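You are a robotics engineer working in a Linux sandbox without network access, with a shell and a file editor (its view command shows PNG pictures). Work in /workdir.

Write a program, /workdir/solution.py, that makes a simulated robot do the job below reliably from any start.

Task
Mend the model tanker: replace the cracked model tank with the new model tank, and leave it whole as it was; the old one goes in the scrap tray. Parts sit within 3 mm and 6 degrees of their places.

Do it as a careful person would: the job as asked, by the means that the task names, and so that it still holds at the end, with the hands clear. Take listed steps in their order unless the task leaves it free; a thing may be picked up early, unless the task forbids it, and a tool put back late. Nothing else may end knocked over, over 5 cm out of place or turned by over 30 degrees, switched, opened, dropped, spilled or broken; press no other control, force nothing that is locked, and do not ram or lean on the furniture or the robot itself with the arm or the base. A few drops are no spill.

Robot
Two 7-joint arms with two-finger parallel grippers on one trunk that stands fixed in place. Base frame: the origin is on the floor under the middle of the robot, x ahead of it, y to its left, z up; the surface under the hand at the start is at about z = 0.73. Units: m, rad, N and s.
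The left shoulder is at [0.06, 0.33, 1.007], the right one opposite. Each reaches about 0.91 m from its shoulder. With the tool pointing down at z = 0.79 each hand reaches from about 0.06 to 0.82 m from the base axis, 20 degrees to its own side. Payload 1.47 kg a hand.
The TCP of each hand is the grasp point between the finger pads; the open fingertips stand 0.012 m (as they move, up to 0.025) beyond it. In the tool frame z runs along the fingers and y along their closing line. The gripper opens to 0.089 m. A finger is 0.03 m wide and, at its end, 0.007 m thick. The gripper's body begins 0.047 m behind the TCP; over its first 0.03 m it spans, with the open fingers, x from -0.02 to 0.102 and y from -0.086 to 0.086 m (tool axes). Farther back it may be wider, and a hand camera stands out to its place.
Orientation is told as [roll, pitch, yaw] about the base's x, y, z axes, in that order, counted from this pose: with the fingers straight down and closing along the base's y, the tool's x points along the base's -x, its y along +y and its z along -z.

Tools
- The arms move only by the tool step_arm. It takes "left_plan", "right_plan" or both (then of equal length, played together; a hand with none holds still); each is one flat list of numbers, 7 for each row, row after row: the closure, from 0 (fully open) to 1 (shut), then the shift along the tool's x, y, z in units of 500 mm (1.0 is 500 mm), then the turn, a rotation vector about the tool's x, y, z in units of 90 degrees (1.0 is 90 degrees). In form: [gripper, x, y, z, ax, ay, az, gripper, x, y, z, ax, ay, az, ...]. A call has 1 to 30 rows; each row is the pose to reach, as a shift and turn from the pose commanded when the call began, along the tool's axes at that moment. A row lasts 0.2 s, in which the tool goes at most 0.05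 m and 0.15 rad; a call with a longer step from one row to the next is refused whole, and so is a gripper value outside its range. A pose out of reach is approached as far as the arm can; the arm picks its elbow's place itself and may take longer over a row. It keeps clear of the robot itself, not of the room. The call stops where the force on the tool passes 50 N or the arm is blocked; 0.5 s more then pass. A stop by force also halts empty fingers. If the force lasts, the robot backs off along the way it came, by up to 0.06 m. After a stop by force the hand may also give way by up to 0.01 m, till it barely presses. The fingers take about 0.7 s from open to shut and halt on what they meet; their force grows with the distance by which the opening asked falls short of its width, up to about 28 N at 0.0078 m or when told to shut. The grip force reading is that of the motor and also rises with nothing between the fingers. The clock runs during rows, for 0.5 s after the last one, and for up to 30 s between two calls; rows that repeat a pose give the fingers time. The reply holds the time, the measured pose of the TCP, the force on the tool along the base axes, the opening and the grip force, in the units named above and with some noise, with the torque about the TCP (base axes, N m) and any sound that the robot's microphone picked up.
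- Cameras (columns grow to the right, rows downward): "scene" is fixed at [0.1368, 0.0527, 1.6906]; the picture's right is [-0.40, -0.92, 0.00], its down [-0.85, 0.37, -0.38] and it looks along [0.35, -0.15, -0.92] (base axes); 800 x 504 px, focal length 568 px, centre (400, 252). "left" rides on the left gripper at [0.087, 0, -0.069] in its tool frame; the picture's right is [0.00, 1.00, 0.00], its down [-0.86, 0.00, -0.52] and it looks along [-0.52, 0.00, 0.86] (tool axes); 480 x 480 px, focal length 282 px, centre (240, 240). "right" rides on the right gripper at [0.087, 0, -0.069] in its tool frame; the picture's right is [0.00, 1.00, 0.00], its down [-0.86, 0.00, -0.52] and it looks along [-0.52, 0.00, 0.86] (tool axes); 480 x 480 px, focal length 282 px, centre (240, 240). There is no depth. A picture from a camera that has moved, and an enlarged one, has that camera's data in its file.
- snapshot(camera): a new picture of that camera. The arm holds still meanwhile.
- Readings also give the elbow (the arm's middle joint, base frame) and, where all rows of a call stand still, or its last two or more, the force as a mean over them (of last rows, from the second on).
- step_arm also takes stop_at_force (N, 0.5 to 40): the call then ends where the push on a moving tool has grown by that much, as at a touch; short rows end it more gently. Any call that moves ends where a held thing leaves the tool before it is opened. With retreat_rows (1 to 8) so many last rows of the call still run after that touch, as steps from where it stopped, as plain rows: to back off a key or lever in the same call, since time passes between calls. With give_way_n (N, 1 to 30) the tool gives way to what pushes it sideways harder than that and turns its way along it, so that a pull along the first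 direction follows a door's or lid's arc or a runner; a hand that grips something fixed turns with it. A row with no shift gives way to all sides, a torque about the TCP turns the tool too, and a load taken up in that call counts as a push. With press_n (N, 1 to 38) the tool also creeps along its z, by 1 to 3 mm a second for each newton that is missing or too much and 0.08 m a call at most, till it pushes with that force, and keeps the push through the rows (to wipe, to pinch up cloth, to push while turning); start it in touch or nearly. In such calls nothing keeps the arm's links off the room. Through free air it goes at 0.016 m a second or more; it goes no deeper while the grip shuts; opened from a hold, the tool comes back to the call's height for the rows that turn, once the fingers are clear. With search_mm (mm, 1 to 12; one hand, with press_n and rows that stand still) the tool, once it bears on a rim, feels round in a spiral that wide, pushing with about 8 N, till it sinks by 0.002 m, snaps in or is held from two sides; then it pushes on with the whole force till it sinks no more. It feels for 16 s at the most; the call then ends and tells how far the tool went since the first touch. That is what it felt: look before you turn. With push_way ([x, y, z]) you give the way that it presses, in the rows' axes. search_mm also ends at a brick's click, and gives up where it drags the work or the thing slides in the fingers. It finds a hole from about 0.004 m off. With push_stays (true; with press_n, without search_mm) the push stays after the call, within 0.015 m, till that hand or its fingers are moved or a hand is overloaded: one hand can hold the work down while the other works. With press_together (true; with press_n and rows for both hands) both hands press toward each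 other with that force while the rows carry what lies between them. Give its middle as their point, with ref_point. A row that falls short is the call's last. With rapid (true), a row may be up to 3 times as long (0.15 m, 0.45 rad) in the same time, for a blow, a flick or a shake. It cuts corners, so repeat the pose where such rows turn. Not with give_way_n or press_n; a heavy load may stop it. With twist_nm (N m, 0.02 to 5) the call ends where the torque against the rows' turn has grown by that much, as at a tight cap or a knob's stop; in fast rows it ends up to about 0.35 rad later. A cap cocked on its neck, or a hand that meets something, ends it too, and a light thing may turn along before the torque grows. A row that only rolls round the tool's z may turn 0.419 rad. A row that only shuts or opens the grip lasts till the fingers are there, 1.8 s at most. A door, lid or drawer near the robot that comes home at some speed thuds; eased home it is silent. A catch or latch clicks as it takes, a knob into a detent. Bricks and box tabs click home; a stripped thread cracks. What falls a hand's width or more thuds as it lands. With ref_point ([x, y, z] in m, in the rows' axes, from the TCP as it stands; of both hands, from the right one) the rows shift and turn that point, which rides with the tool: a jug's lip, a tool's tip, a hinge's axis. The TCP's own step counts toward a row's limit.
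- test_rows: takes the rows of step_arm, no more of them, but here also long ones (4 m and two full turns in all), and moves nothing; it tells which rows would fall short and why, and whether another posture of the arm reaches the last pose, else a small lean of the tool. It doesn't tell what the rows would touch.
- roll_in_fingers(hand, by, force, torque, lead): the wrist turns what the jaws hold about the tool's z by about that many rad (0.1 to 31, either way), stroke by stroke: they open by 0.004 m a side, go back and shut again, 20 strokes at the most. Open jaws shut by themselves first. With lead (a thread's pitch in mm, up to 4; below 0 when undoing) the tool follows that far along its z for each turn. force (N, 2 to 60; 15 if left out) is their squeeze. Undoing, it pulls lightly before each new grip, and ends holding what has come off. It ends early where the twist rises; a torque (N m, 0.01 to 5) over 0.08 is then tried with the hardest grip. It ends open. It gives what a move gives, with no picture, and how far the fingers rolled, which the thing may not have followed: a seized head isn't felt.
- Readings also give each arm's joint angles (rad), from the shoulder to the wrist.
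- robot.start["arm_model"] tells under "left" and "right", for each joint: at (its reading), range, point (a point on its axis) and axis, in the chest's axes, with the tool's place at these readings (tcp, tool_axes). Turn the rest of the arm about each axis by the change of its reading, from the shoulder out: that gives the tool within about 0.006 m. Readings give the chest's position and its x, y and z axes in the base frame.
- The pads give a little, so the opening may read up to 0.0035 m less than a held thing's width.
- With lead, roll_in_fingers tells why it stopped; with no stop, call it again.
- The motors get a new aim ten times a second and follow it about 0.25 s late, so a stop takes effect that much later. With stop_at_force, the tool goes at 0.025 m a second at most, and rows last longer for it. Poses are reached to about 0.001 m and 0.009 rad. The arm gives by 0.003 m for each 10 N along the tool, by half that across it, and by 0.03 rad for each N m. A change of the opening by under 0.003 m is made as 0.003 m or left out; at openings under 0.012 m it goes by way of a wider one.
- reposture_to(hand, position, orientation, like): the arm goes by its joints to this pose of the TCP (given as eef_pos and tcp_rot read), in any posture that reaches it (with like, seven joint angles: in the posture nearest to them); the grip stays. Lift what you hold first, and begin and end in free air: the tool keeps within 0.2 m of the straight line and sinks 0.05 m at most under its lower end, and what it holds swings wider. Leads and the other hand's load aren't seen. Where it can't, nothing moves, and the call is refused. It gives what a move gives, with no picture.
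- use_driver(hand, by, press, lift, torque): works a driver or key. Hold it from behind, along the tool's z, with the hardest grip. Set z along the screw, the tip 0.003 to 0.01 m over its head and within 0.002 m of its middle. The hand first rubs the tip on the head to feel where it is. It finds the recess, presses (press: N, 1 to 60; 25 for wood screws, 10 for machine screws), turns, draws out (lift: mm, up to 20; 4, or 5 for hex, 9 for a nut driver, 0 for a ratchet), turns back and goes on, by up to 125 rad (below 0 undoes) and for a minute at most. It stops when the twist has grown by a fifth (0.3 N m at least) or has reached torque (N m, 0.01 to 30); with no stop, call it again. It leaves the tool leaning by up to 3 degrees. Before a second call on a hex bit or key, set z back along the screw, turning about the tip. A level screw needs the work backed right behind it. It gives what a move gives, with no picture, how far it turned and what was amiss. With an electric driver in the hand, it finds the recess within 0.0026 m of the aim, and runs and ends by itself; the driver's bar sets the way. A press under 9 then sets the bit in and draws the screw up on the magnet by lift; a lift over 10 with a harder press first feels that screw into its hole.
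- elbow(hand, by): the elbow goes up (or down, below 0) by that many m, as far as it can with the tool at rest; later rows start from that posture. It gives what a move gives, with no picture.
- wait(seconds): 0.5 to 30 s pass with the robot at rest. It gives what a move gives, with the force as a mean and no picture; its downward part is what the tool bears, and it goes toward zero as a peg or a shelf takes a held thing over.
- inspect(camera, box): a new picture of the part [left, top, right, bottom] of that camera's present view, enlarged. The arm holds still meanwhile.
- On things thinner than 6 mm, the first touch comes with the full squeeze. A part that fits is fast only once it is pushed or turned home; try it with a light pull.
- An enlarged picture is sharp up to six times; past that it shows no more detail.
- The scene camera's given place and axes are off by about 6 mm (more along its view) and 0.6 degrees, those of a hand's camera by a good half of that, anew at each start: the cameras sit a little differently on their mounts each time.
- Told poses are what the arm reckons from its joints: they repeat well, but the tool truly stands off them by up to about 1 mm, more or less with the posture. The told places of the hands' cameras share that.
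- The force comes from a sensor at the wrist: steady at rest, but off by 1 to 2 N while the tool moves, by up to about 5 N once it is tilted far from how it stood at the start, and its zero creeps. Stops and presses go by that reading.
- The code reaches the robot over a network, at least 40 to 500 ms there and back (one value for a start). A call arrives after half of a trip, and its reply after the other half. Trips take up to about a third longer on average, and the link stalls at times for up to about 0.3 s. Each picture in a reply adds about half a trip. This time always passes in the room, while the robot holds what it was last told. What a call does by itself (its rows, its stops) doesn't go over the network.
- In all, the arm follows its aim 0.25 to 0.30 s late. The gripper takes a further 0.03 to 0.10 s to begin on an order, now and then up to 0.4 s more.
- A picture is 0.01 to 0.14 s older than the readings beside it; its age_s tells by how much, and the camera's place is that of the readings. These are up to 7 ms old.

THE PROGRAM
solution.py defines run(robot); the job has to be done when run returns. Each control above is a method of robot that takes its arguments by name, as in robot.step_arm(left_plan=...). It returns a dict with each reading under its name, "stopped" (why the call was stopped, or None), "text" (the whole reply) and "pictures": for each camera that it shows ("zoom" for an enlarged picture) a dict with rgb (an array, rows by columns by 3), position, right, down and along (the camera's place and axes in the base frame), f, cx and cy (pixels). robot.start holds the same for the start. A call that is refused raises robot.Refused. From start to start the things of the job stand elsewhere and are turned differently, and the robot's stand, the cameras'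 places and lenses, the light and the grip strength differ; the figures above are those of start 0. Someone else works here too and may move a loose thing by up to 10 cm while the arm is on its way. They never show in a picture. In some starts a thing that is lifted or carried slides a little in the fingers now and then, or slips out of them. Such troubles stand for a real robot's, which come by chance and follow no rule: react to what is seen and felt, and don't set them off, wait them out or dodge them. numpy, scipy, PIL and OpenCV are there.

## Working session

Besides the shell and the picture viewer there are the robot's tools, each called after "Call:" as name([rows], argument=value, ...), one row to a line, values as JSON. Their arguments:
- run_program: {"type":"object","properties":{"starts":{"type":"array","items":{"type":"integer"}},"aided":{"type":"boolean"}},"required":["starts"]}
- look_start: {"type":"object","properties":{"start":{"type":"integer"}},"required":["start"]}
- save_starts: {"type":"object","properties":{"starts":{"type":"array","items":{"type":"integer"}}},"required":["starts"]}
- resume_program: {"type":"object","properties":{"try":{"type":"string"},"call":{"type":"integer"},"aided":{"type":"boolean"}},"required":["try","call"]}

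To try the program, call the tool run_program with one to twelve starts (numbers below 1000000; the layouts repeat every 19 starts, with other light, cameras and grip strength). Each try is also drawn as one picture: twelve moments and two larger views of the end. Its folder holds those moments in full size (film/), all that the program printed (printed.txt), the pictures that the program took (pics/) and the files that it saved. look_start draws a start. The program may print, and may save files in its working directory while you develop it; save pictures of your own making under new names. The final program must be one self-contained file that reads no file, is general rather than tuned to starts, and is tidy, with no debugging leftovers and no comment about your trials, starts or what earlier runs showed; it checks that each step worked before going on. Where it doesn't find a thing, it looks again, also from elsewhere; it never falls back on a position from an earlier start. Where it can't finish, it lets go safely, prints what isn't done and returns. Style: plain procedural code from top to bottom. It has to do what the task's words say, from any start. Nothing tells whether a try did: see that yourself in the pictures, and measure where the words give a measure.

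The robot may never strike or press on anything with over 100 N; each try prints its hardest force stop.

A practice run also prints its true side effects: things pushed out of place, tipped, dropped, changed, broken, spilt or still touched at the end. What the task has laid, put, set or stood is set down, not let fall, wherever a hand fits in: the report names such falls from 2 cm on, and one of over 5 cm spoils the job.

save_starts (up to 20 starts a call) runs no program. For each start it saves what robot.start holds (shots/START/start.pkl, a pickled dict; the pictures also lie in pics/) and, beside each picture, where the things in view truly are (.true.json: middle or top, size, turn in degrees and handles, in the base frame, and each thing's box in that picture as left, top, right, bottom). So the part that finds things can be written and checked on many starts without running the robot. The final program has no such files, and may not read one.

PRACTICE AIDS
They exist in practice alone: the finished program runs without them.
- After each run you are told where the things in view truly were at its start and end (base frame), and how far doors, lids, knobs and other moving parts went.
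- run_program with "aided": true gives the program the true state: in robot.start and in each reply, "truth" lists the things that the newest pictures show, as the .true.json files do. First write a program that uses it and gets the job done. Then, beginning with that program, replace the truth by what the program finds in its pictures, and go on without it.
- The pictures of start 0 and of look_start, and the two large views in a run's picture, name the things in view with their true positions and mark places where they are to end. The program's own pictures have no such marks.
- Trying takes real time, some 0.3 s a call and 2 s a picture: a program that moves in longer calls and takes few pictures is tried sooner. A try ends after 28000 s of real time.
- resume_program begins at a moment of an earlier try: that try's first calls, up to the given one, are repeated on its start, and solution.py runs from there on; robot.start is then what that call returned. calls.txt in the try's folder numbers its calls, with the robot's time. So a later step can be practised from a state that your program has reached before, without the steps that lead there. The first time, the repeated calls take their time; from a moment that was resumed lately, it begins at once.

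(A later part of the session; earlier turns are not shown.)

```bash
cd /workdir; cat src/c_find.py src/d_arms.py
```

```text
# ---------------------------------------------------------------------------
# Finding things by their colours
# ---------------------------------------------------------------------------

# Ranges of hue (degrees), saturation and lightness, counted from the board's own colour.
COLOURS = {'red': ((-30, 7), (0.36, 9), (-9, 9)),
           'pink': ((4, 38), (0.4, 0.95), (-9, 9)),
           'wood': ((12, 48), (0.25, 0.7), (-1, 0.4)),
           'yellow': ((46, 88), (0.35, 9), (-9, 9)),
           'blue': ((-130, -65), (0.25, 9), (-9, 9)),
           'silver': ((-95, 5), (0.07, 0.3), (-0.3, 9)),
           'tin': ((-100, 0), (0.07, 0.3), (-1, 9)),
           'board': ((-999, 999), (-1, 0.07), (-0.8, 0.4))}
LOOKALIKES = {'red': ['red'], 'pink': ['wood'], 'yellow': [], 'silver': ['silver', 'tin', 'deck', 'shade', 'white']}
CELL = 4.0
GROUND = np.stack(np.meshgrid(np.arange(200, 1000, CELL), np.arange(-650, 650, CELL), indexing='ij'), axis=-1)


def camera_of(view):
    return view.tool @ view.arm.mount


def pixels_of(view, points):
    return project(view, apply(inv(camera_of(view)), points))


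def uncovered(view, bodies, colours=None):
    """0 where the picture shows one of these shapes at its pose (in one of these colours), else 1."""
    mask = np.ones(view.rgb.shape[:2], np.float32)
    solids = [(apply(pose, part.points), part.colour) for shape, pose in bodies for part in shape]
    for points, colour in sorted(solids, key=lambda placed: placed[0][:, 2].max()):
        corners = apply(inv(camera_of(view)), points)
        if corners[:, 2].min() > 1:
            hull = cv2.convexHull(np.rint(project(view, corners)).astype(np.int32))
            cv2.fillConvexPoly(mask, hull, float(colours is not None and colour not in colours))
    return cv2.erode(mask, np.ones((5, 5), np.uint8))


def sort_colours(view, level):
    """Gives the view a map for each colour. The board's tint is followed from picture to picture."""
    logs = np.log(cv2.GaussianBlur(view.rgb, (0, 0), 1.0) + 6)
    tints = np.dstack([logs[..., 0] - logs[..., 1], logs[..., 1] - logs[..., 2], logs.mean(2)])
    middle = GROUND[50:150:2, 90:-90:2]
    pixels = pixels_of(view, np.dstack([middle, np.full(middle.shape[:2], level)]))
    seen = sample(tints, pixels)[sample(uncovered(view, view.own), pixels) > 0.99]
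    if view.arm.tint is None:
        view.arm.tint = np.median(seen, axis=0)
    for _ in range(4):
        alike = seen[norm(seen[:, :2] - view.arm.tint[:2], axis=1) < 0.045]
        if len(alike) > 100:
            view.arm.tint = np.median(alike, axis=0)
    red, yellow, light = np.moveaxis(tints - view.arm.tint, 2, 0)
    saturation = np.hypot(red, yellow)
    measures = np.degrees(np.arctan2(yellow, red)), saturation, light
    view.colours = {}
    for name, ranges in COLOURS.items():
        shares = [np.clip(np.minimum(value - low, high - value) / blur + 0.5, 0, 1)
                  for value, (low, high), blur in zip(measures, ranges, (8, 0.25 * saturation + 0.01, 0.15))]
        view.colours[name] = np.prod(shares, axis=0).astype(np.float32)


def ground_map(views, masks, colour, ground, height):
    """How much of a colour the pictures show at these places, all taken to lie at one height."""
    total, count = 0, 1e-6
    for view, mask in zip(views, masks):
        pixels = pixels_of(view, np.dstack([ground, np.full(ground.shape[:2], height)]))
        blur = 1.5 * view.f / max(camera_of(view)[2, 3] - height, 100)
        total = total + sample(cv2.GaussianBlur(view.colours[colour] * mask, (0, 0), blur), pixels)
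        count = count + sample(mask, pixels)
    return total / np.maximum(count, 1)


def top_view(shape):
    """A grid of points over an upright shape, dropped onto it, and the colour met by each."""
    corners = corners_of(shape)
    axes = [np.arange(low - 10, high + 10, 2.3) for low, high in zip(corners.min(0)[:2], corners.max(0))]
    points = np.array(list(itertools.product(*axes, [200.0])))
    drops = np.array([ray_lengths(part, points, np.array([[0, 0, -1.0]])) for part in shape])
    met = np.isfinite(drops.min(0))
    points[met, 2] -= drops.min(0)[met]
    return points, np.where(met, np.array([part.colour for part in shape])[drops.argmin(0)], '')


def colour_marks(shape):
    """For each telling colour of a shape: points that show it from above, and points around them that don't."""
    points, colours = top_view(shape)
    marks = {}
    for colour in sorted(set(colours) & set(COLOURS)):
        inside = points[colours == colour]
        gap, nearest = cKDTree(inside[:, :2]).query(points[:, :2])
        around = np.c_[points[:, :2], inside[nearest, 2]][(gap > 4) & (gap < 10)]
        marks[colour] = [np.random.default_rng(0).permutation(group)[:60] for group in (inside, around)]
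    return marks


def scan(marks, views, masks, level, ground, count):
    """The likeliest upright poses, on this part of the ground, of the thing with these marks."""
    edge = 45
    rows, columns = ground.shape[:2]
    maps, best, best_yaw = {}, np.full((rows, columns), -1.0), np.zeros((rows, columns))
    for yaw in np.radians(np.arange(0, 360, 5)):
        score = np.zeros((rows, columns), np.float32)
        for colour, groups in marks.items():
            for points, sign in zip(groups, (1, -1)):
                for x, y, z in np.rint(apply(frame(turn=(0, 0, yaw)), points) / (CELL, CELL, 8)).astype(int):
                    if (colour, z) not in maps:
                        maps[colour, z] = np.pad(ground_map(views, masks, colour, ground, level + 8 * z), edge)
                    score += maps[colour, z][edge + x:edge + x + rows, edge + y:edge + y + columns] * (sign / len(points))
        best_yaw[score > best] = yaw
        best = np.maximum(best, score)
    poses, top = [], best.max()
    while len(poses) < count and best.max() > max(0.6 * top, 0.05):
        cell = np.unravel_index(best.argmax(), best.shape)
        poses.append(frame((*ground[cell], level), (0, 0, best_yaw[cell])))
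        best[norm(ground - ground[cell], axis=2) < 14] = -1
    return poses


def skin_of(shape):
    """Points spread over a shape's faces, and for each of DIRECTIONS how much each of them shows
    from there; that counts negative on faces that don't have the main colour."""
    corners = corners_of(shape)
    points = np.random.default_rng(0).uniform(corners.min(0) - 1, corners.max(0) + 1, (25000, 3))
    heights = np.array([points @ DIRECTIONS.T - part.extent for part in shape])
    nearest = heights.max(2).argmin(0)
    heights = heights[nearest, np.arange(len(points))]
    chosen = np.flatnonzero((heights.max(1) > 0) & (heights.max(1) < 0.6))[:720]
    points, normals = points[chosen], DIRECTIONS[heights[chosen].argmax(1)]
    signs = np.array([1 if part.colour == shape[0].colour else -1 for part in shape])[nearest[chosen]]
    unhidden = [np.all([np.isinf(ray_lengths(part, points, way[None])) for part in shape], axis=0) for way in DIRECTIONS]
    return points - normals, np.maximum(DIRECTIONS @ normals.T, 0) * unhidden * signs


def signs_of(colour, view, others, area):
    """A map of what speaks for a part of this colour in an area of the ground, and what against it."""
    eye, pixels = camera_of(view), np.indices(view.rgb.shape[1::-1]).T
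    rays = np.dstack([(pixels - view.centre) / view.f, np.ones(pixels.shape[:2])]) @ eye[:3, :3].T
    within = area[cells_of(eye[:3, 3] + rays * (TABLE - eye[2, 3]) / np.minimum(rays[..., 2:], -0.01))]
    shown = view.colours[colour] * (0.2 + 0.8 * uncovered(view, others, LOOKALIKES[colour]))
    return (shown - 0.15 - 0.4 * view.colours['board']) * uncovered(view, view.own) * within


def tumble_search(shape, views, images, ground, heights):
    """Poses of a part that may lie any way up on this ground, the likeliest first.

    Random poses are nudged about and thinned out by the signs that the images show on their faces,
    and by whether they rest on what stands there, at these heights.
    """
    random, (surface, showing) = np.random.default_rng(0), skin_of(shape)

    def signs_at(points, blur):
        return [sample(cv2.GaussianBlur(image, (0, 0), blur), pixels_of(view, points)) for view, image in zip(views, images)]

    def merit(poses, blur):
        points = apply_each(poses, surface[::blur ** 2])
        gaps = (points[..., 2] - heights[cells_of(points)]).min(1)
        total = -abs(gaps - np.clip(gaps, -4, 18)) / 50
        for view, signs in zip(views, signs_at(points, blur)):
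            sight = (camera_of(view)[:3, 3] - points[:, :1]) @ poses[:, :3, :3]
            total += np.mean(signs * showing[(sight[:, 0] @ DIRECTIONS.T).argmax(1), ::blur ** 2], axis=1)
        return total

    def nudged(poses, size):
        steps, pivots = np.tile(np.eye(4), (len(poses), 1, 1)), random.choice(surface, len(poses))
        amounts = random.standard_t(2, (len(poses), 6)) * (random.random((len(poses), 6)) < 0.35) * size
        steps[:, :3, :3] = Rotation.from_rotvec(0.04 * amounts[:, 3:]).as_matrix()
        steps[:, :3, 3] = pivots - apply_each(steps, pivots[:, None])[:, 0] + amounts[:, :3]
        return poses @ steps

    count = 30000
    places = np.c_[random.choice(ground, 10 ** 6), np.full(10 ** 6, TABLE + 70)] + random.uniform(-1, 1, (10 ** 6, 3)) * (2, 2, 70)
    odds = np.maximum(sum(signs_at(places.reshape(1000, -1, 3), 1)).ravel().astype(float), 1e-3) ** 3
    yaws = Rotation.from_rotvec(random.uniform(-np.pi, np.pi, (count, 1)) * (0, 0, 1))
    leans = Rotation.from_rotvec(random.normal(0, 0.4, (count, 3)) * random.integers(0, 2, (count, 1)))
    poses = np.tile(np.eye(4), (count, 1, 1))
    poses[:, :3, :3] = (leans * yaws * Rotation.create_group('O')[random.integers(0, 24, count)]).as_matrix()
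    poses[:, :3, 3] = (random.choice(places, count, p=odds / odds.sum())
                       - apply_each(poses, random.choice(surface, (count, 1)))[:, 0])
    for count, rounds, size in ((2000, 25, 3), (500, 50, 2), (80, 80, 1)):
        merits = merit(poses, size)
        best = np.argsort(-merits)[:count]
        poses, merits = poses[best], merits[best]
        for _ in range(rounds):
            trials = nudged(poses, size)
            gains = merit(trials, size) - merits
            poses[gains > 0], merits = trials[gains > 0], merits + np.maximum(gains, 0)
    log('   merits', np.sort(merits)[::-1][:40:4])  #DEV
    return poses[np.argsort(-merits)]


def likeness(shape, pose, cameras):
    """The share of a shape that shows its proper colours, less half the share of its surroundings that does."""
    totals, counts = np.zeros(2), np.zeros(2)
    for view, eye, others in cameras:
        corners = project(view, apply(inv(eye) @ pose, corners_of(shape)))
        low, high = np.clip([corners.min(0) - 12, corners.max(0) + 12], 0, view.rgb.shape[0] - 1)
        pixels = np.random.default_rng(0).uniform(low, high, (900, 2))
        rays = np.c_[(pixels - view.centre) / view.f, np.ones(len(pixels))]
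        depths = [ray_lengths(part, back[:3, 3], rays @ back[:3, :3].T)
                  for parts, back in [(s, inv(p) @ eye) for s, p in [(shape, pose)] + others] for part in parts]
        first = np.where(np.isfinite(np.min(depths, axis=0)), np.argmin(depths, axis=0), -1)
        area = np.prod(high - low) / len(pixels)
        for colour in {part.colour for part in shape} & set(COLOURS):
            shown = sample(view.colours[colour], pixels[None])[0]
            inside = np.isin(first, [index for index, part in enumerate(shape) if part.colour == colour])
            totals += area * np.array([shown[inside].sum(), shown[first < 0].sum()])
            counts += area * np.array([inside.sum(), (first < 0).sum()])
    inside, around = totals / np.maximum(counts, 150)
    return inside - around / 2


# ---------------------------------------------------------------------------
# Arms and cameras. Here and below, a step that fails raises RuntimeError.
# ---------------------------------------------------------------------------

FULLY_OPEN = 89.0
REACH = 636
ROW_UNITS = np.array([500, 500, 500, np.pi / 2, np.pi / 2, np.pi / 2])


def tool_pose(reply, name):
    turn = Rotation.from_euler('xyz', reply[name + '_tcp_rot']).as_rotvec()
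    return frame(np.multiply(reply[name + '_eef_pos'], 1000), turn) @ POINT_DOWN


def camera_pose(picture):
    axes = np.c_[picture['right'], picture['down'], picture['along']]
    return frame(np.multiply(picture['position'], 1000), Rotation.from_matrix(axes).as_rotvec())


def new_arm(start, name, heard):
    """pose is the tool's measured pose and aim the commanded one; told_mount and mount are the
    camera's told and true places on the tool; twist is the angle of the upper arm about itself."""
    pose = tool_pose(start, name)
    mount = inv(pose) @ camera_pose(start['pictures'][name])
    shoulder = np.add(start['chest position'], start['arm_model'][name]['point'][0]) * 1000
    return Record(name=name, side=np.sign(shoulder[1]), shoulder=shoulder, on=None, pose=pose, aim=pose,
                  opening=start[name + '_opening'] * 1000, asked=FULLY_OPEN, holds=None, grasp=None, heard=heard,
                  force=np.zeros(3), told_mount=mount, mount=None, looks=1, tint=None, resting=False,
                  twist=0, outmost=np.inf)


def wrist_of(pose):
    return pose[..., :3, 3] - 247 * pose[..., :3, 2]


def stretch(arm, pose):
    """The distance from shoulder to wrist joint with the tool at this pose; the arm is straight at 649."""
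    way, axis = wrist_of(pose) - arm.shoulder, pose[..., :3, 2]
    return np.hypot(norm(np.cross(way, axis), axis=-1) - 76, (way * axis).sum(-1))


def bearing(arm, pose):
    """The direction of the wrist from the shoulder."""
    way = wrist_of(pose) - arm.shoulder
    return np.arctan2(way[..., 1], way[..., 0])


def wrist_turn(arm, pose):
    """The angle of the last joint: 0 with the camera on the far side, and never to pass through pi."""
    return wrap(np.arctan2(-pose[..., 0, 1], pose[..., 1, 1]) + np.pi - bearing(arm, pose))


def hand_pose(position, camera_side, lean=0.0):
    """Fingers down, the camera toward the bearing camera_side, and leaning so that it looks more steeply."""
    return frame(position, (0, 0, camera_side + np.pi)) @ frame(turn=(0, lean, 0)) @ POINT_DOWN


def drawn_in(arm, pose, limit=REACH):
    """The pose, shifted toward the shoulder if it needs more stretch than this."""
    while stretch(arm, pose) > limit:
        pose = frame(np.r_[arm.shoulder[:2] - pose[:2, 3], 0] / 400) @ pose
    return pose


def withdrawn(pose, by):
    """The tool drawn up as steeply as it can be without a finger nearing what lies between them."""
    up, pose = (0, 0, 1) - pose[..., 2:3, 1] * pose[..., :3, 1], pose.copy()
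    pose[..., :3, 3] += by * up / (norm(up, axis=-1, keepdims=True) + 1e-9)
    return pose


def poses_between(arm, start, end, pace):
    """The rows of a way that is as straight as the reach allows, turning the way round that the wrist allows."""
    swing = wrist_turn(arm, end) + bearing(arm, end) - wrist_turn(arm, start) - bearing(arm, start)
    lean = change(frame(turn=(0, 0, swing)) @ start, end)[3:]
    shift = end[:3, 3] - start[:3, 3]
    count = int(max(norm(shift) / pace, (abs(swing) + norm(lean)) / min(0.13, 0.02 * pace))) + 1
    limit = max(REACH, stretch(arm, start), stretch(arm, end)) + 0.5
    poses = []
    for share in np.arange(1, count + 1) / count:
        pose = frame(turn=(0, 0, swing * share)) @ start @ frame(turn=lean * share)
        pose[:3, 3] = start[:3, 3] + shift * share
        poses.append(drawn_in(arm, pose, limit))
    return poses


def has_reached(arm, target, slack):
    """Whether the tool is at the target, but for some slack and for what the arm gives under its load."""
    slack += 1.3 * norm(arm.force)
    return agree(arm.pose, target, slack, slack / 90)


def listen(arm, reply):
    """Notes the sounds of the straps' catches: a snap as one takes, a pop as one lets go."""
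    for line in reply['text'].splitlines():
        if line.startswith('heard'):
            arm.heard += re.findall('snap|pop', line)


def take_readings(arm, reply):
    arm.pose = tool_pose(reply, arm.name)
    arm.force = np.array(reply[arm.name + '_wrist_force'])
    arm.opening = reply[arm.name + '_opening'] * 1000
    arm.twist = reply[arm.name + '_joint angles'][2]
    listen(arm, reply)
    trace(arm, reply)  #DEV
    if reply['stopped'] or not has_reached(arm, arm.aim, 4):
        arm.aim = arm.pose


def play(robot, arm, poses, **options):
    """Runs the rows. Tells whether they ended at a touch that was asked for."""
    arm.resting = False
    for first in range(0, len(poses), 24):
        batch = poses[first:first + 24]
        closure = np.clip(1 - arm.asked / FULLY_OPEN, 0, 1)
        rows = [np.r_[closure, change(arm.aim, pose) / ROW_UNITS] for pose in batch]
        reply = robot.step_arm(**{arm.name + '_plan': np.concatenate(rows).tolist()}, **options)
        arm.aim = batch[-1]
        take_readings(arm, reply)
        if arm.holds and (arm.opening < max(arm.grasp.width - 12, 0.5) or 'left the' in (reply['stopped'] or '')):
            lost, arm.holds = arm.holds, None
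            lost.pose, lost.on, lost.found = arm.pose @ lost.pose, None, False
            raise RuntimeError(f'the {lost.name} slipped out of the fingers')
        if reply['stopped']:
            if options and 'as was asked' in reply['stopped']:
                return True
            raise RuntimeError(reply['stopped'])
        if not has_reached(arm, batch[-1], 8):
            raise RuntimeError(f'the {arm.name} hand fell short of its aim')
    return False


def move(robot, arm, *targets, pace=40, **options):
    """Goes in straight lines through the targets, by at most pace in a row."""
    poses = []
    for start, end in zip((arm.aim,) + targets, targets):
        poses += poses_between(arm, start, end, pace)
    return play(robot, arm, poses, **options)


def set_opening(robot, arm, opening):
    arm.asked = min(opening, FULLY_OPEN)
    play(robot, arm, [arm.aim])


def go_by_joints(robot, arm, pose):
    """Goes to a posture with the elbow straight above the arm, and so clear of the walls."""
    like = [-arm.side * bearing(arm, pose), 0, 0, 1.74, 0, 1.42, arm.side * wrist_turn(arm, pose)]
    reply = robot.reposture_to(hand=arm.name, position=(pose[:3, 3] / 1000).tolist(), like=np.array(like).tolist(),
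                               orientation=Rotation.from_matrix((pose @ POINT_DOWN)[:3, :3]).as_euler('xyz').tolist())
    arm.aim = pose
    take_readings(arm, reply)


def picture_view(arm, picture):
    """own: the shapes and poses of the gripper and of what it holds."""
    tool = camera_pose(picture) @ inv(arm.told_mount)
    held = [(arm.holds.shape, tool @ arm.holds.pose)] if arm.holds else []
    return Record(rgb=picture['rgb'].astype(np.float32), f=picture['f'], arm=arm, tool=tool,
                  centre=np.array([picture['cx'], picture['cy']]) - 0.5,
                  own=[(gripper_shape(arm.opening), tool)] + held)


def snapshot(robot, arm):
    """A picture of the hand's camera. The place told with it is finer than the tool's own reading."""
    reply = robot.snapshot(camera=arm.name)
    if 'heard' in reply['text']: log('SNAPSHOT', reply['text'])  #DEV
    picture = reply['pictures'][arm.name]
    arm.looks += 1
    told = inv(arm.pose) @ camera_pose(picture)
    arm.told_mount = moved(arm.told_mount, change(arm.told_mount, told) / arm.looks)
    view = picture_view(arm, picture)
    arm.aim = moved(arm.aim, change(arm.aim, view.tool) / 2)
    keep(view)  #DEV
    return view


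def calibrate(robot, arm):
    """Finds how the camera truly sits on the gripper, from the outlines of the open fingers."""
    views = [snapshot(robot, arm)]
    for part in ([0, 245, 200, 445], [280, 245, 480, 445]):
        views.append(picture_view(arm, robot.inspect(camera=arm.name, box=part)['pictures']['zoom']))
    fingers = placed_at(inv(arm.told_mount), gripper_shape(arm.opening))
    offset, support = np.eye(4), 0
    for spread, chosen in (((4, 4, 7), views[:1]), ((2, 2, 3), views[:1]), ((2, 2, 2), views[1:])):
        offset, support = fit(fingers, offset, spread + (0.006,) * 3, [(view, np.eye(4), []) for view in chosen])
    log('calibrate', arm.name, deg(change(np.eye(4), inv(offset))), round(support, 2))  #DEV
    if support < 0.5:
        raise RuntimeError(f'the {arm.name} camera does not show the fingers clearly')
    arm.mount = arm.told_mount @ inv(offset)
```

```bash
cd /workdir; cat src/e_things.py src/f_plan.py
```

```text
# ---------------------------------------------------------------------------
# The things of the job
# ---------------------------------------------------------------------------

TABLE, BOARD = 730.0, 9.0
BOARD_SIZE = np.array([320, 760])
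QUARTER = np.pi / 2
KEEL = 0.9
ACROSS = {'x': (0, 0, QUARTER), 'y': (0, 0, 0), 'z': (QUARTER, 0, 0), 'y+z': (KEEL, 0, 0), 'y-z': (-KEEL, 0, 0)}
ALL_ROUND = np.arange(-16, 16) * np.pi / 16
ANY_FACE = [((0, 0, 0), 0), ((0, QUARTER, 0), 20), ((0, -QUARTER, 0), 20),
            ((QUARTER, 0, 0), 45), ((-QUARTER, 0, 0), 45), ((np.pi, 0, 0), 45)]


def grasps_of(shape, core, pinches):
    """The ways of holding a part, as tool poses in its own frame.

    A pinch is a point, the axis that the fingers close along, the width there, the tool's tilts about
    that axis and a cost. The fingertips stay inside the box core, and so off what the part lies on.
    Only a proper grasp, from above and across the full width, will do for putting the part in its place.
    """
    grasps, (low, high) = [], np.transpose(core)
    for (point, axis, width, tilts, cost), end in itertools.product(pinches, EITHER_END):
        tips = np.array([(x, 0, tip_depth(width)) for x in (-16.5, 16.5)])
        for tilt in tilts:
            tool = frame(point, ACROSS[axis]) @ end @ frame(turn=(0, tilt, 0)) @ POINT_DOWN @ frame((0, 0, 11 - tips[0, 2]))
            corners = apply(tool, tips)
            tool[:3, 3] += ((tool[:3, 2] < -0.6) * np.maximum(low - corners.min(0), 0)
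                            - (tool[:3, 2] > 0.6) * np.maximum(corners.max(0) - high, 0))
            if apply(inv(tool), corners_of(shape))[:, 2].min() > -42:
                grasps += [Record(tool=tool @ frame((0, 0, -back)), pinch=frame(point, ACROSS[axis]), width=width,
                                  opening=width + room, cost=cost + extra, proper=axis == 'y' and abs(tilt) < 0.6)
                           for room, back, extra in ((18, 0, 0), (8, 0, 5), (8, 4, 10))]
    return grasps


def tank_details(colour):
    """Of a part: stances are the turns in which it may be stood on the board, each with a cost;
    peg is the corner that enters its seat first, at the slant (roll, pitch).

    A tank can also rest keeled over on the edge of its foot; stood less aslant, it sinks upright.
    """
    shape = tank_shape(colour)
    pinches = ([((x, 0, 30), 'y', 54.1, ALL_ROUND, abs(x) / 6) for x in (0, -30, 30)]
               + [((x, 0, 24.5), 'z', 48.9, ALL_ROUND, 8) for x in (-30, 30)]
               + [((0, y, 26.4), axis, 58.6, ALL_ROUND[13:20], 8) for y, axis in ((-1.1, 'y+z'), (1.1, 'y-z'))])
    return dict(shape=shape, grasps=grasps_of(shape, ((-58, 58), (-25, 25), (19.5, 47)), pinches),
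                stances=ANY_FACE + [((0.42, 0, 0), 10), ((-0.42, 0, 0), 10)], peg=(50.1, 15), slant=(0.1, 0.05))


def strap_details():
    shape = strap_shape()
    pinches = ([((0, 0, z), 'y', 62.3, ALL_ROUND, cost) for z, cost in ((40, 0), (20, 6))]
               + [((0, y, 45), 'x', 13.8, ALL_ROUND, 8) for y in (-22, 22)]
               + [((0, y, 22), 'y', 3.7, (-QUARTER, QUARTER), 8) for y in (-29.3, 29.3)])
    return dict(shape=shape, grasps=grasps_of(shape, ((-5.4, 5.4), (-29, 29), (20, 57)), pinches),
                stances=ANY_FACE, peg=(6.9, 0), slant=(0, 0.2))


def ladder_details():
    """One that lies on its side is tipped, so that it sinks flat. It is alike either way up."""
    shape = ladder_shape()
    pinches = ([((x, 0, 5), 'y', 28, ALL_ROUND, abs(x) / 3) for x in (0, -45, 45)]
               + [((0, y, 4.9), 'z', 9.8, ALL_ROUND, 8) for y in (-12.5, 12.5)])
    return dict(shape=shape, grasps=grasps_of(shape, ((-64, 64), (-12, 12), (2, 7.8)), pinches),
                stances=[((0, 0, 0), 0), ((1, 0, 0), 20), ((-1, 0, 0), 20)], peg=(0, 0), slant=(0, 0),
                twins=EITHER_END + [end @ frame((0, 0, 9.8), (np.pi, 0, 0)) for end in EITHER_END])


def new_thing(name, shape, on=None, pose=None, twins=EITHER_END, **details):
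    """pose is counted from what the thing is on: the chassis, the tray, an arm or, if None, the floor.
    twins are the turns that leave it looking the same."""
    corners = corners_of(shape)
    return Record(name=name, shape=shape, on=on, pose=pose, found=on is not None, placed=False, fallen=False,
                  twins=twins, marks=colour_marks(shape), bulk=lattice(*zip(corners.min(0), corners.max(0))), **details)


def new_job(robot):
    """The parts are listed in the order in which they go home; seat is a part's pose there."""
    chassis = new_thing('chassis', chassis_shape(), twins=[np.eye(4)])
    tray = new_thing('scrap tray', tray_shape())
    old = new_thing('cracked tank', on=chassis, pose=frame((0, 0, 45)), home=tray, seat=frame((0, 0, 4)),
                    **tank_details('pink'))
    new = new_thing('new tank', home=chassis, seat=old.pose, **tank_details('red'))
    *straps, ladder = [new_thing(name, on=chassis, pose=frame(seat), home=chassis, seat=frame(seat), **details)
                       for name, seat, details in (('front strap', (-36, 0, 45), strap_details()),
                                                   ('rear strap', (36, 0, 45), strap_details()),
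                                                   ('ladder', (0, 0, 98), ladder_details()))]
    parts, heard = [old, new, *straps, ladder], []
    return Record(robot=robot, arms=[new_arm(robot.start, name, heard) for name in ('left', 'right')], heard=heard,
                  chassis=chassis, tray=tray, tanks=[old, new], straps=straps, ladder=ladder, parts=parts,
                  things=[chassis, tray] + parts, level=TABLE + BOARD, board=None, on_board=None, free=None,
                  surveys=0, failures=[])


def where(thing):
    return thing.pose if thing.on is None else where(thing.on) @ thing.pose


def put_on(thing, carrier, pose):
    thing.on, thing.pose = carrier, pose if carrier is None else inv(where(carrier)) @ pose


def homes(part):
    """The poses in which a part is at home: as it was, and end for end."""
    return [where(part.home) @ part.seat @ end for end in EITHER_END]


def is_home(part, shift, turn):
    return any(agree(home, where(part), shift, turn) for home in homes(part))


def is_in_tray(job, tank, height=36):
    """Whether a tank's middle lies well inside the tray's rim and under this height, as it does on the tray's floor."""
    middle = apply(inv(where(job.tray)) @ where(tank), tank.bulk.mean(0))
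    return all(abs(middle) < (55, 28, height))


def held(job, thing):
    return any(arm.holds is thing for arm in job.arms)


def other_arm(job, arm):
    return next(other for other in job.arms if other is not arm)


def riders(job, thing):
    """The parts that sit fast on a thing; only the chassis has any."""
    return [part for part in job.parts if part.found and part.on is thing is job.chassis]


def bodies(job, but=None):
    """Shapes and poses of all that stands in a known place, but for one thing and its riders."""
    left_out = [but] + riders(job, but) + [arm.holds for arm in job.arms]
    return [(thing.shape, where(thing)) for thing in job.things
            if thing.found and (thing.on or thing).pose is not None and thing not in left_out]


# ---------------------------------------------------------------------------
# Knowing where the things are
# ---------------------------------------------------------------------------

def cells_of(points):
    cells = np.rint((points[..., :2] - GROUND[0, 0]) / CELL).astype(int)
    return tuple(np.moveaxis(np.clip(cells, 0, np.array(GROUND.shape[:2]) - 1), -1, 0))


def ground_near(points, margin):
    (top, bottom), (left, right) = cells_of(np.array([points.min(0) - margin, points.max(0) + margin]))
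    return GROUND[top:bottom + 1, left:right + 1]


def lowest(thing, pose):
    return apply(pose, corners_of(thing.shape))[:, 2].min()


def grounded(job, thing, pose):
    """The pose let down, or raised, onto the board."""
    return raised(pose, job.level - lowest(thing, pose))


def rolled_over(tank, pose):
    """The poses in which a tank can lie at the place of this one, along the same line."""
    middle = tank.bulk.mean(0)
    line = frame(apply(pose, middle), (0, 0, np.arctan2(pose[1, 0], pose[0, 0])))
    rolls = [line @ frame(turn=(roll, 0, 0)) @ frame(-middle) for roll in (0, KEEL, -KEEL, QUARTER, -QUARTER, np.pi)]
    return [raised(rolled, lowest(tank, pose) - lowest(tank, rolled)) for rolled in rolls]


def expectation(job, thing):
    """The thing's believed pose, laid flat on the board if it nearly is so, and how far that may be off."""
    pose = where(thing) if thing.on else grounded(job, thing, squared(thing.pose))
    if not agree(pose, where(thing), 4.5, 0.06):
        return where(thing), (2, 2, 2, 0.02, 0.02, 0.02)
    up = abs(pose[2, :3])
    return pose, np.r_[3 - 1.8 * up, 0.003 + 0.017 * up]


def judge(job, thing, guess, spread, views):
    """How well the thing fits the pictures near this guess, from 0 to 1, and its pose there.

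    Its riders are fitted along with it. The tray's shiny rim shows no sharp edges.
    """
    shape = thing.shape + [solid(apply(part.pose, piece.points), piece.colour, piece.traced and part is not job.ladder)
                           for part in riders(job, thing) for piece in part.shape]
    cameras = [(view, camera_of(view), view.own + bodies(job, thing)) for view in views]
    pose, support = fit(shape, guess, spread, cameras, 1.2 if thing is job.tray else 0.3)
    like = likeness(shape, pose, cameras)
    log('   judge', thing.name, '%.2f %.2f' % (support, like), 'at', short(pose), 'moved', deg(change(guess, pose)))  #DEV
    return support * np.sqrt(max(like, 0)), pose


def likeliest_twin(thing, pose):
    """Of the poses that look the same, the one that is most upright and least turned from the believed one."""
    heading = np.zeros(3) if thing.pose is None else where(thing)[:3, 0]
    return max((pose @ twin for twin in thing.twins), key=lambda twin: 10 * twin[2, 2] + twin[:3, 0] @ heading)


def upright_guesses(job, thing, views, anywhere=False):
    """Poses on the board at which the pictures show the thing's colours, and how far each may be off."""
    ground = ground_near(GROUND[job.board], 0) if anywhere else ground_near(where(thing)[None, :2, 3], 230)
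    masks = [uncovered(view, view.own + bodies(job, thing)) for view in views]
    for pose in scan(thing.marks, views, masks, job.level, ground, 4):
        if job.board[cells_of(pose[:3, 3])]:
            yield likeliest_twin(thing, pose), (5, 4, 1.5, 0.003, 0.003, 0.04)


def tumbled_guesses(job, part, views):
    """The same for a part that may lie any way up on or beside the board, or lean in its seat."""
    area = (abs(job.on_board + (30, 0)) < BOARD_SIZE / 2 + (100, 110)).all(2)
    images = [signs_of(part.shape[0].colour, view, bodies(job, part), area) for view in views]
    heights = cv2.erode(relief(job, part), np.ones((5, 5), np.uint8))
    poses = []
    for pose in tumble_search(part.shape, views, images, GROUND[area], heights):
        if len(poses) < 8 and not any(agree(pose @ twin, other, 6, 0.2) for other in poses for twin in part.twins):
            poses.append(pose)
    poses += [homes(part)[0] @ frame(turn=(0, lean, 0)) for lean in (0, -0.35, 0.35)]
    return [(likeliest_twin(part, pose), (2, 2, 2, 0.06, 0.06, 0.06)) for pose in poses]


def mix_ups(job, thing, pose):
    """Poses that are easily taken for this one, each with a handicap: the ladder's
    a rung along, and those of a tank on the board when it is rolled over."""
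    if thing is job.ladder:
        return [(pose @ frame((RUNG * rungs, 0, 0)), 0.02) for rungs in (-1, 1)]
    if thing not in job.tanks or abs(pose[2, 0]) > 0.1 or pose[2, 3] > job.level + 40:
        return []
    return [(rolled, 0.12 * (rolled[2, 2] < 0.9)) for rolled in rolled_over(thing, grounded(job, thing, pose))
            if not agree(pose, rolled, 20, 0.3)]


def locate(job, thing, views, guesses):
    """Measures the thing where it is believed to be, or else at one of the guesses. Tells whether it is seen."""
    best, pose, carrier = 0, None, thing.on
    if thing.pose is not None:
        best, pose = judge(job, thing, *expectation(job, thing), views)
    for guess, spread in guesses if best < 0.65 else ():
        for _ in range(2):
            score, guess = judge(job, thing, guess, spread, views)
            if score > max(best + 0.03, 0.36):
                best, pose, carrier = score, guess, None
    for guess, handicap in mix_ups(job, thing, pose) if best > 0 else ():
        score, guess = judge(job, thing, guess, (1, 2, 2, 0.02, 0.02, 0.02), views)
        if score - handicap > best:
            best, pose = score - handicap, guess
    log('locate', thing.name, '%.2f' % best, short(pose), versus(thing, pose))  #DEV
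    if best < 0.28:
        return False
    put_on(thing, carrier, pose)
    thing.found, thing.placed = True, thing.placed and carrier is not None
    if thing is job.chassis:
        job.level += (pose[2, 3] - job.level) / 4
    return True


def measure_hold(view):
    """Measures how the held part sits in the fingers; it may have slid."""
    part, pinch = view.arm.holds, view.arm.grasp.pinch
    shape, believed = placed_at(inv(pinch), part.shape), view.tool @ part.pose @ pinch
    cameras = [(view, camera_of(view), view.own[:1])]
    fits = [fit(shape, believed @ frame((x, 0, z)), (1.1, 0.2, 1.1, 0.003, 0.03, 0.003), cameras)
            for x in range(-8, 9, 4) for z in range(-12, 13, 3)]
    pose, support = max(fits, key=lambda fitted: fitted[1] - norm(change(believed, fitted[0])) / 200)
    pose = pose @ inv(pinch)
    log('hold', part.name, [round(float(support), 2)], deg(change(part.pose, inv(view.tool) @ pose)))  #DEV
    part.pose = inv(view.tool) @ pose
    view.own[1] = (part.shape, pose)


def look(job, arm):
    view = snapshot(job.robot, arm)
    sort_colours(view, job.level)
    if arm.holds:
        measure_hold(view)
    return view


def map_board(job, views):
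    """Notes which cells of the ground belong to the board, and on which of them nothing unknown stands."""
    masks = [uncovered(view, view.own + bodies(job)) for view in views]
    job.free = ground_map(views, masks, 'board', GROUND, job.level) > 0.5
    options = []
    for yaw in np.radians(np.arange(-20, 21)):
        axes = frame(turn=(0, 0, yaw))[:2, :2]
        pattern = (abs((GROUND - GROUND.mean((0, 1))) @ axes) < BOARD_SIZE / 2).all(2).astype(np.float32)
        shares = cv2.filter2D(job.free.astype(np.float32), -1, pattern / pattern.sum(), borderType=cv2.BORDER_CONSTANT)
        options.append((shares.max(), GROUND.reshape(-1, 2)[shares.argmax()], axes))
    share, middle, axes = max(options, key=lambda option: option[0])
    log('board %.2f' % share, middle, np.degrees(np.arcsin(axes[1, 0])).round())  #DEV
    if share < 0.3:
        raise RuntimeError('the board is not to be seen')
    job.on_board = (GROUND - middle) @ axes
    job.board = (abs(job.on_board) < BOARD_SIZE / 2).all(2)
    job.free = job.board & (job.free | (cv2.dilate(relief(job), np.ones((7, 7), np.uint8)) > job.level + 1))
    for arm in job.arms:
        arm.outmost = arm.side * middle[1] + BOARD_SIZE[1] / 2 + 40


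# ---------------------------------------------------------------------------
# Choosing the hand, the grasp and the place
# ---------------------------------------------------------------------------

HOVER = 60
STEEP = -0.55
REST = {'left': hand_pose((330, 400, 1057), 0), 'right': hand_pose((500, -310, 1060), -0.8)}


def relief(job, but=None):
    """The height of what stands on each cell of the ground.

    The leaflet and other things stand behind the board, and there may be walls beyond its ends.
    """
    heights = np.full(GROUND.shape[:2], job.level, np.float32)
    if job.board is not None:
        beyond = abs(job.on_board) - BOARD_SIZE / 2
        heights[beyond.max(2) > 8] -= BOARD
        behind = job.on_board[..., 0] - BOARD_SIZE[0] / 2
        strayed = max(beyond[cells_of(where(but)[:3, 3])][1], 0) if but else 0
        heights += np.clip(np.maximum(behind - 35, beyond[..., 1] - strayed - 100) * 3, 0, 260)
    for shape, pose in bodies(job, but):
        for part in shape:
            corners = apply(pose, part.points)
            hull = cv2.convexHull(np.c_[cells_of(corners)[::-1]].astype(np.int32))
            heights = np.maximum(heights, cv2.fillConvexPoly(np.full_like(heights, TABLE - 20), hull, corners[:, 2].max()))
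    return heights


def clearance(tools, points, heights):
    points = apply_each(tools, points)
    return (points[..., 2] - heights[cells_of(points)]).min(-1)


def efforts(arm, tools, points, heights):
    """How awkward it is for the arm to work at each of these poses, with the other one at rest; inf if it can't."""
    reach = np.maximum(stretch(arm, raised(tools, HOVER)), stretch(arm, withdrawn(tools, HOVER)))
    hand, wrist = arm.side * tools[:, 1, 3], arm.side * wrist_of(tools)[:, 1]
    inmost = 200 + min(arm.side * pose[1, 3] for pose in REST.values())
    able = ((reach > 300) & (reach < REACH) & (abs(wrist_turn(arm, tools)) < 2.6) & (tools[:, 2, 2] < STEEP)
            & (np.minimum(hand, wrist) > inmost) & (wrist < np.maximum(arm.outmost, hand + 20)))
    able[able] = clearance(tools[able], points[able] if points.ndim == 3 else points, heights) > 0.5
    return np.where(able, (np.maximum(abs(reach - 480) - 110, 0) / 30) ** 2 + (1 - tools[:, 2, 2] ** 2) * 12, np.inf)


def fingertips_on(point, tool):
    """The tool, turned as it is, with the lowest edge of its shut fingertips on this point."""
    tip = apply(tool, np.array([-14.5 * np.clip(tool[2, 0] / 0.06, -1, 1), 0, tip_depth(0)]))
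    return frame(point - tip) @ tool


def hold_down_pose(job, helper, strap, pulling, heights):
    """The cost and the pose of the helper's bearing on the cab, the tank or the rear locker,
    near a strap but clear of the other hand, which is pulling at this pose."""
    chassis, points = where(job.chassis), gripper_points(0)
    other_hand = cKDTree(apply(pulling, gripper_points(70)))
    outward = np.sign(chassis[1, 0] * helper.side)
    tools, costs = [], []
    for x, z in ((-88, 97.2), (-36, 94), (36, 94), (78, 85.4)):
        apart = (x - strap.seat[0, 3]) * outward
        for turn, lean in itertools.product((-0.6, -0.3, 0, 0.3, 0.6), (0.4, 0.6)) if apart > 0 else ():
            turned = hand_pose((0, 0, 0), np.arctan2(*chassis[1::-1, 0] * outward) + turn, -lean)
            tools.append(fingertips_on(apply(chassis, np.array([x, 0, z])), turned))
            gap = min(other_hand.query(apply(raised(tools[-1], up), points))[0].min() for up in (0, 30))
            costs.append(abs(turn) + 150 / gap + apart / 6 if gap > 15 else np.inf)
    costs += efforts(helper, raised(np.array(tools), 9), points, heights)
    return costs.min(), tools[costs.argmin()]


def finger_zone(part, margin):
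    half = part.bulk[:, 1].max() + margin
    return lattice((-17, 17), (-half, half), (0, 0), CELL)


def room_in(free):
    """For each cell of the ground, how far it is to one that isn't free."""
    return cv2.distanceTransform(free.astype(np.uint8), cv2.DIST_L2, 3) * CELL


def plan_push(job, part):
    """The arm, and the poses of its shut fingertips before and after the push that gets a part most room."""
    with_it, without, points = relief(job), relief(job, part), gripper_points(0)
    room = room_in(job.board & (without < job.level + 1))
    skin = apply(where(part), skin_of(part.shape)[0])
    middle, starts, ends, gains = skin.mean(0), [], [], []
    for way in disc(1, 0):
        lane = skin[abs(np.cross(skin - middle, way)[:, 2]) < 16]
        rear = middle + way * ((lane - middle) @ way).min()
        gain = np.mean([np.sqrt(room[cells_of(skin + way * length)]) for length in (12, 24, 36)])
        for gap, depth, turn, lean in itertools.product((14, 24), (2, 14), np.arange(4) * QUARTER, (0, -0.5)):
            turned = hand_pose((0, 0, 0), np.arctan2(way[1], way[0]) + turn, lean)
            starts.append(fingertips_on(rear - way * gap - (0, 0, depth), turned))
            ends.append(frame(way * (gap + 28)) @ starts[-1])
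            gains.append(10 * gain + depth / 10 - gap / 10)
    costs = np.array([efforts(arm, np.array(starts), points, with_it) + efforts(arm, np.array(ends), points, without)
                      for arm in job.arms]) - gains
    if part.on is not None or costs.min() == np.inf:
        raise RuntimeError(f'no hand can get at the {part.name}')
    row, column = np.unravel_index(costs.argmin(), costs.shape)
    return job.arms[row], starts[column], ends[column]


def free_spots(job, part):
    """Poses in which a part could stand on the board, in order of their cost: for not being
    upright, for the lack of room around them and for the way there."""
    free = job.free & (relief(job, part) < job.level + 1)
    bare = room_in(free)
    for other in job.parts:
        if other is not part and other.found and other.on is None:
            free[cells_of(apply(other.pose, finger_zone(other, 35)))] = False
    room = room_in(free)
    places = GROUND[::6, ::6][bare[::6, ::6] > 24]
    ways = norm(places - where(part)[:2, 3], axis=1)
    heading = np.arctan2(*where(job.chassis)[1::-1, 0])
    spots = []
    for (stance, cost), yaw in itertools.product(part.stances, heading + np.arange(8) * np.pi / 4):
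        pose = grounded(job, part, frame(turn=(0, 0, yaw)) @ frame(turn=stance))
        body, fingers = (cells_of(places[:, None] + apply(pose, points)[:, :2])
                         for points in (part.bulk, finger_zone(part, 12)))
        gaps = np.minimum(room[body].min(1), room[fingers].min(1))
        costs = cost + 40 / np.clip(gaps, 1, 50) + ways / 300
        spots += [(costs[index], frame((*places[index], 0)) @ pose) for index in np.flatnonzero(bare[body].all(1))]
    return sorted(spots, key=lambda spot: spot[0])


def plan(job, part, go_home):
    """The arm, the grasp and the goal of a part's next move, and what the goal lies on; None if no hand can do it.

    A part that is to go home goes by way of the board if no single grasp takes it there.
    Costs are kept in tables with a row for each arm and a column for each grasp.
    """
    heights, here = relief(job, part), where(part)
    tools, proper, plain = (np.array([getattr(grasp, name) for grasp in part.grasps]) for name in ('tool', 'proper', 'cost'))
    points = np.array([gripper_points(grasp.opening) for grasp in part.grasps])

    def costs_at(pose, so_far):
        costs = np.broadcast_to(so_far, (2, len(tools))).astype(float)
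        for arm, row in zip(job.arms, costs):
            left = np.isfinite(row)
            row[left] += efforts(arm, pose @ tools[left], points[left], heights)
        failed = sum(norm((pose @ tools - tool)[:, :3] * (1, 1, 1, 0.03), axis=(1, 2)) < 1 for tool in job.failures)
        return costs + 8 * failed ** 2

    if held(job, part):
        taking = np.where([[arm.holds is part and arm.grasp is grasp for grasp in part.grasps] for arm in job.arms], 0, np.inf)
    else:
        taking = costs_at(here, plain + [[0.4 * arm.resting] for arm in job.arms])
    if part in job.straps and not held(job, part) and is_home(part, 8, 0.2):
        taking[:, ~proper | (plain > 0)] = np.inf
        for row, column in np.argwhere(np.isfinite(taking)):
            bracing = hold_down_pose(job, job.arms[1 - row], part, here @ tools[column], heights)[0]
            taking[row, column] += min(bracing / 10, 30)
    if part.home is job.tray:
        goals = [goal for home in homes(part) for goal in rolled_over(part, home)]
        homing = [costs_at(goal, 8 * (goal[2, 2] < 0.9)) for goal in goals]
    else:
        goals, end_for_end = homes(part), 0 if part in job.tanks else 8
        homing = [costs_at(goal, np.where(proper, extra, np.inf)) for goal, extra in zip(goals, (0, end_for_end))]
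    options = [(taking + costs, goal, part.home) for costs, goal in zip(homing, goals) if go_home]
    best = min([costs.min() for costs, _, _ in options], default=np.inf)
    if best > (1000 if held(job, part) else 12):
        onward = plain + np.min(homing, axis=0)
        for stance, cost in part.stances:
            stood = grounded(job, part, frame(turn=stance)) @ tools
            able = (stood[:, 2, 2] < STEEP) & (apply_each(stood, points)[..., 2].min(1) > job.level + 0.5)
            onward = np.minimum(onward, np.where(able, plain + 30 + 1.5 * cost, np.inf))
        for extra, spot in free_spots(job, part):
            if taking.min() + extra + 5 >= best:
                break
            costs = costs_at(spot, taking + extra + 5)
            if costs.min() < best:
                options.append((costs + min(costs_at(spot, onward).min(), 150), spot, None))
                best = min(best, options[-1][0].min())
    if best == np.inf:
        return None
    costs, goal, carrier = min(options, key=lambda option: option[0].min())
    row, column = np.unravel_index(costs.argmin(), costs.shape)
    log_plan(job, part, best, job.arms[row], part.grasps[column], goal, carrier)  #DEV
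    return job.arms[row], part.grasps[column], goal, carrier
```

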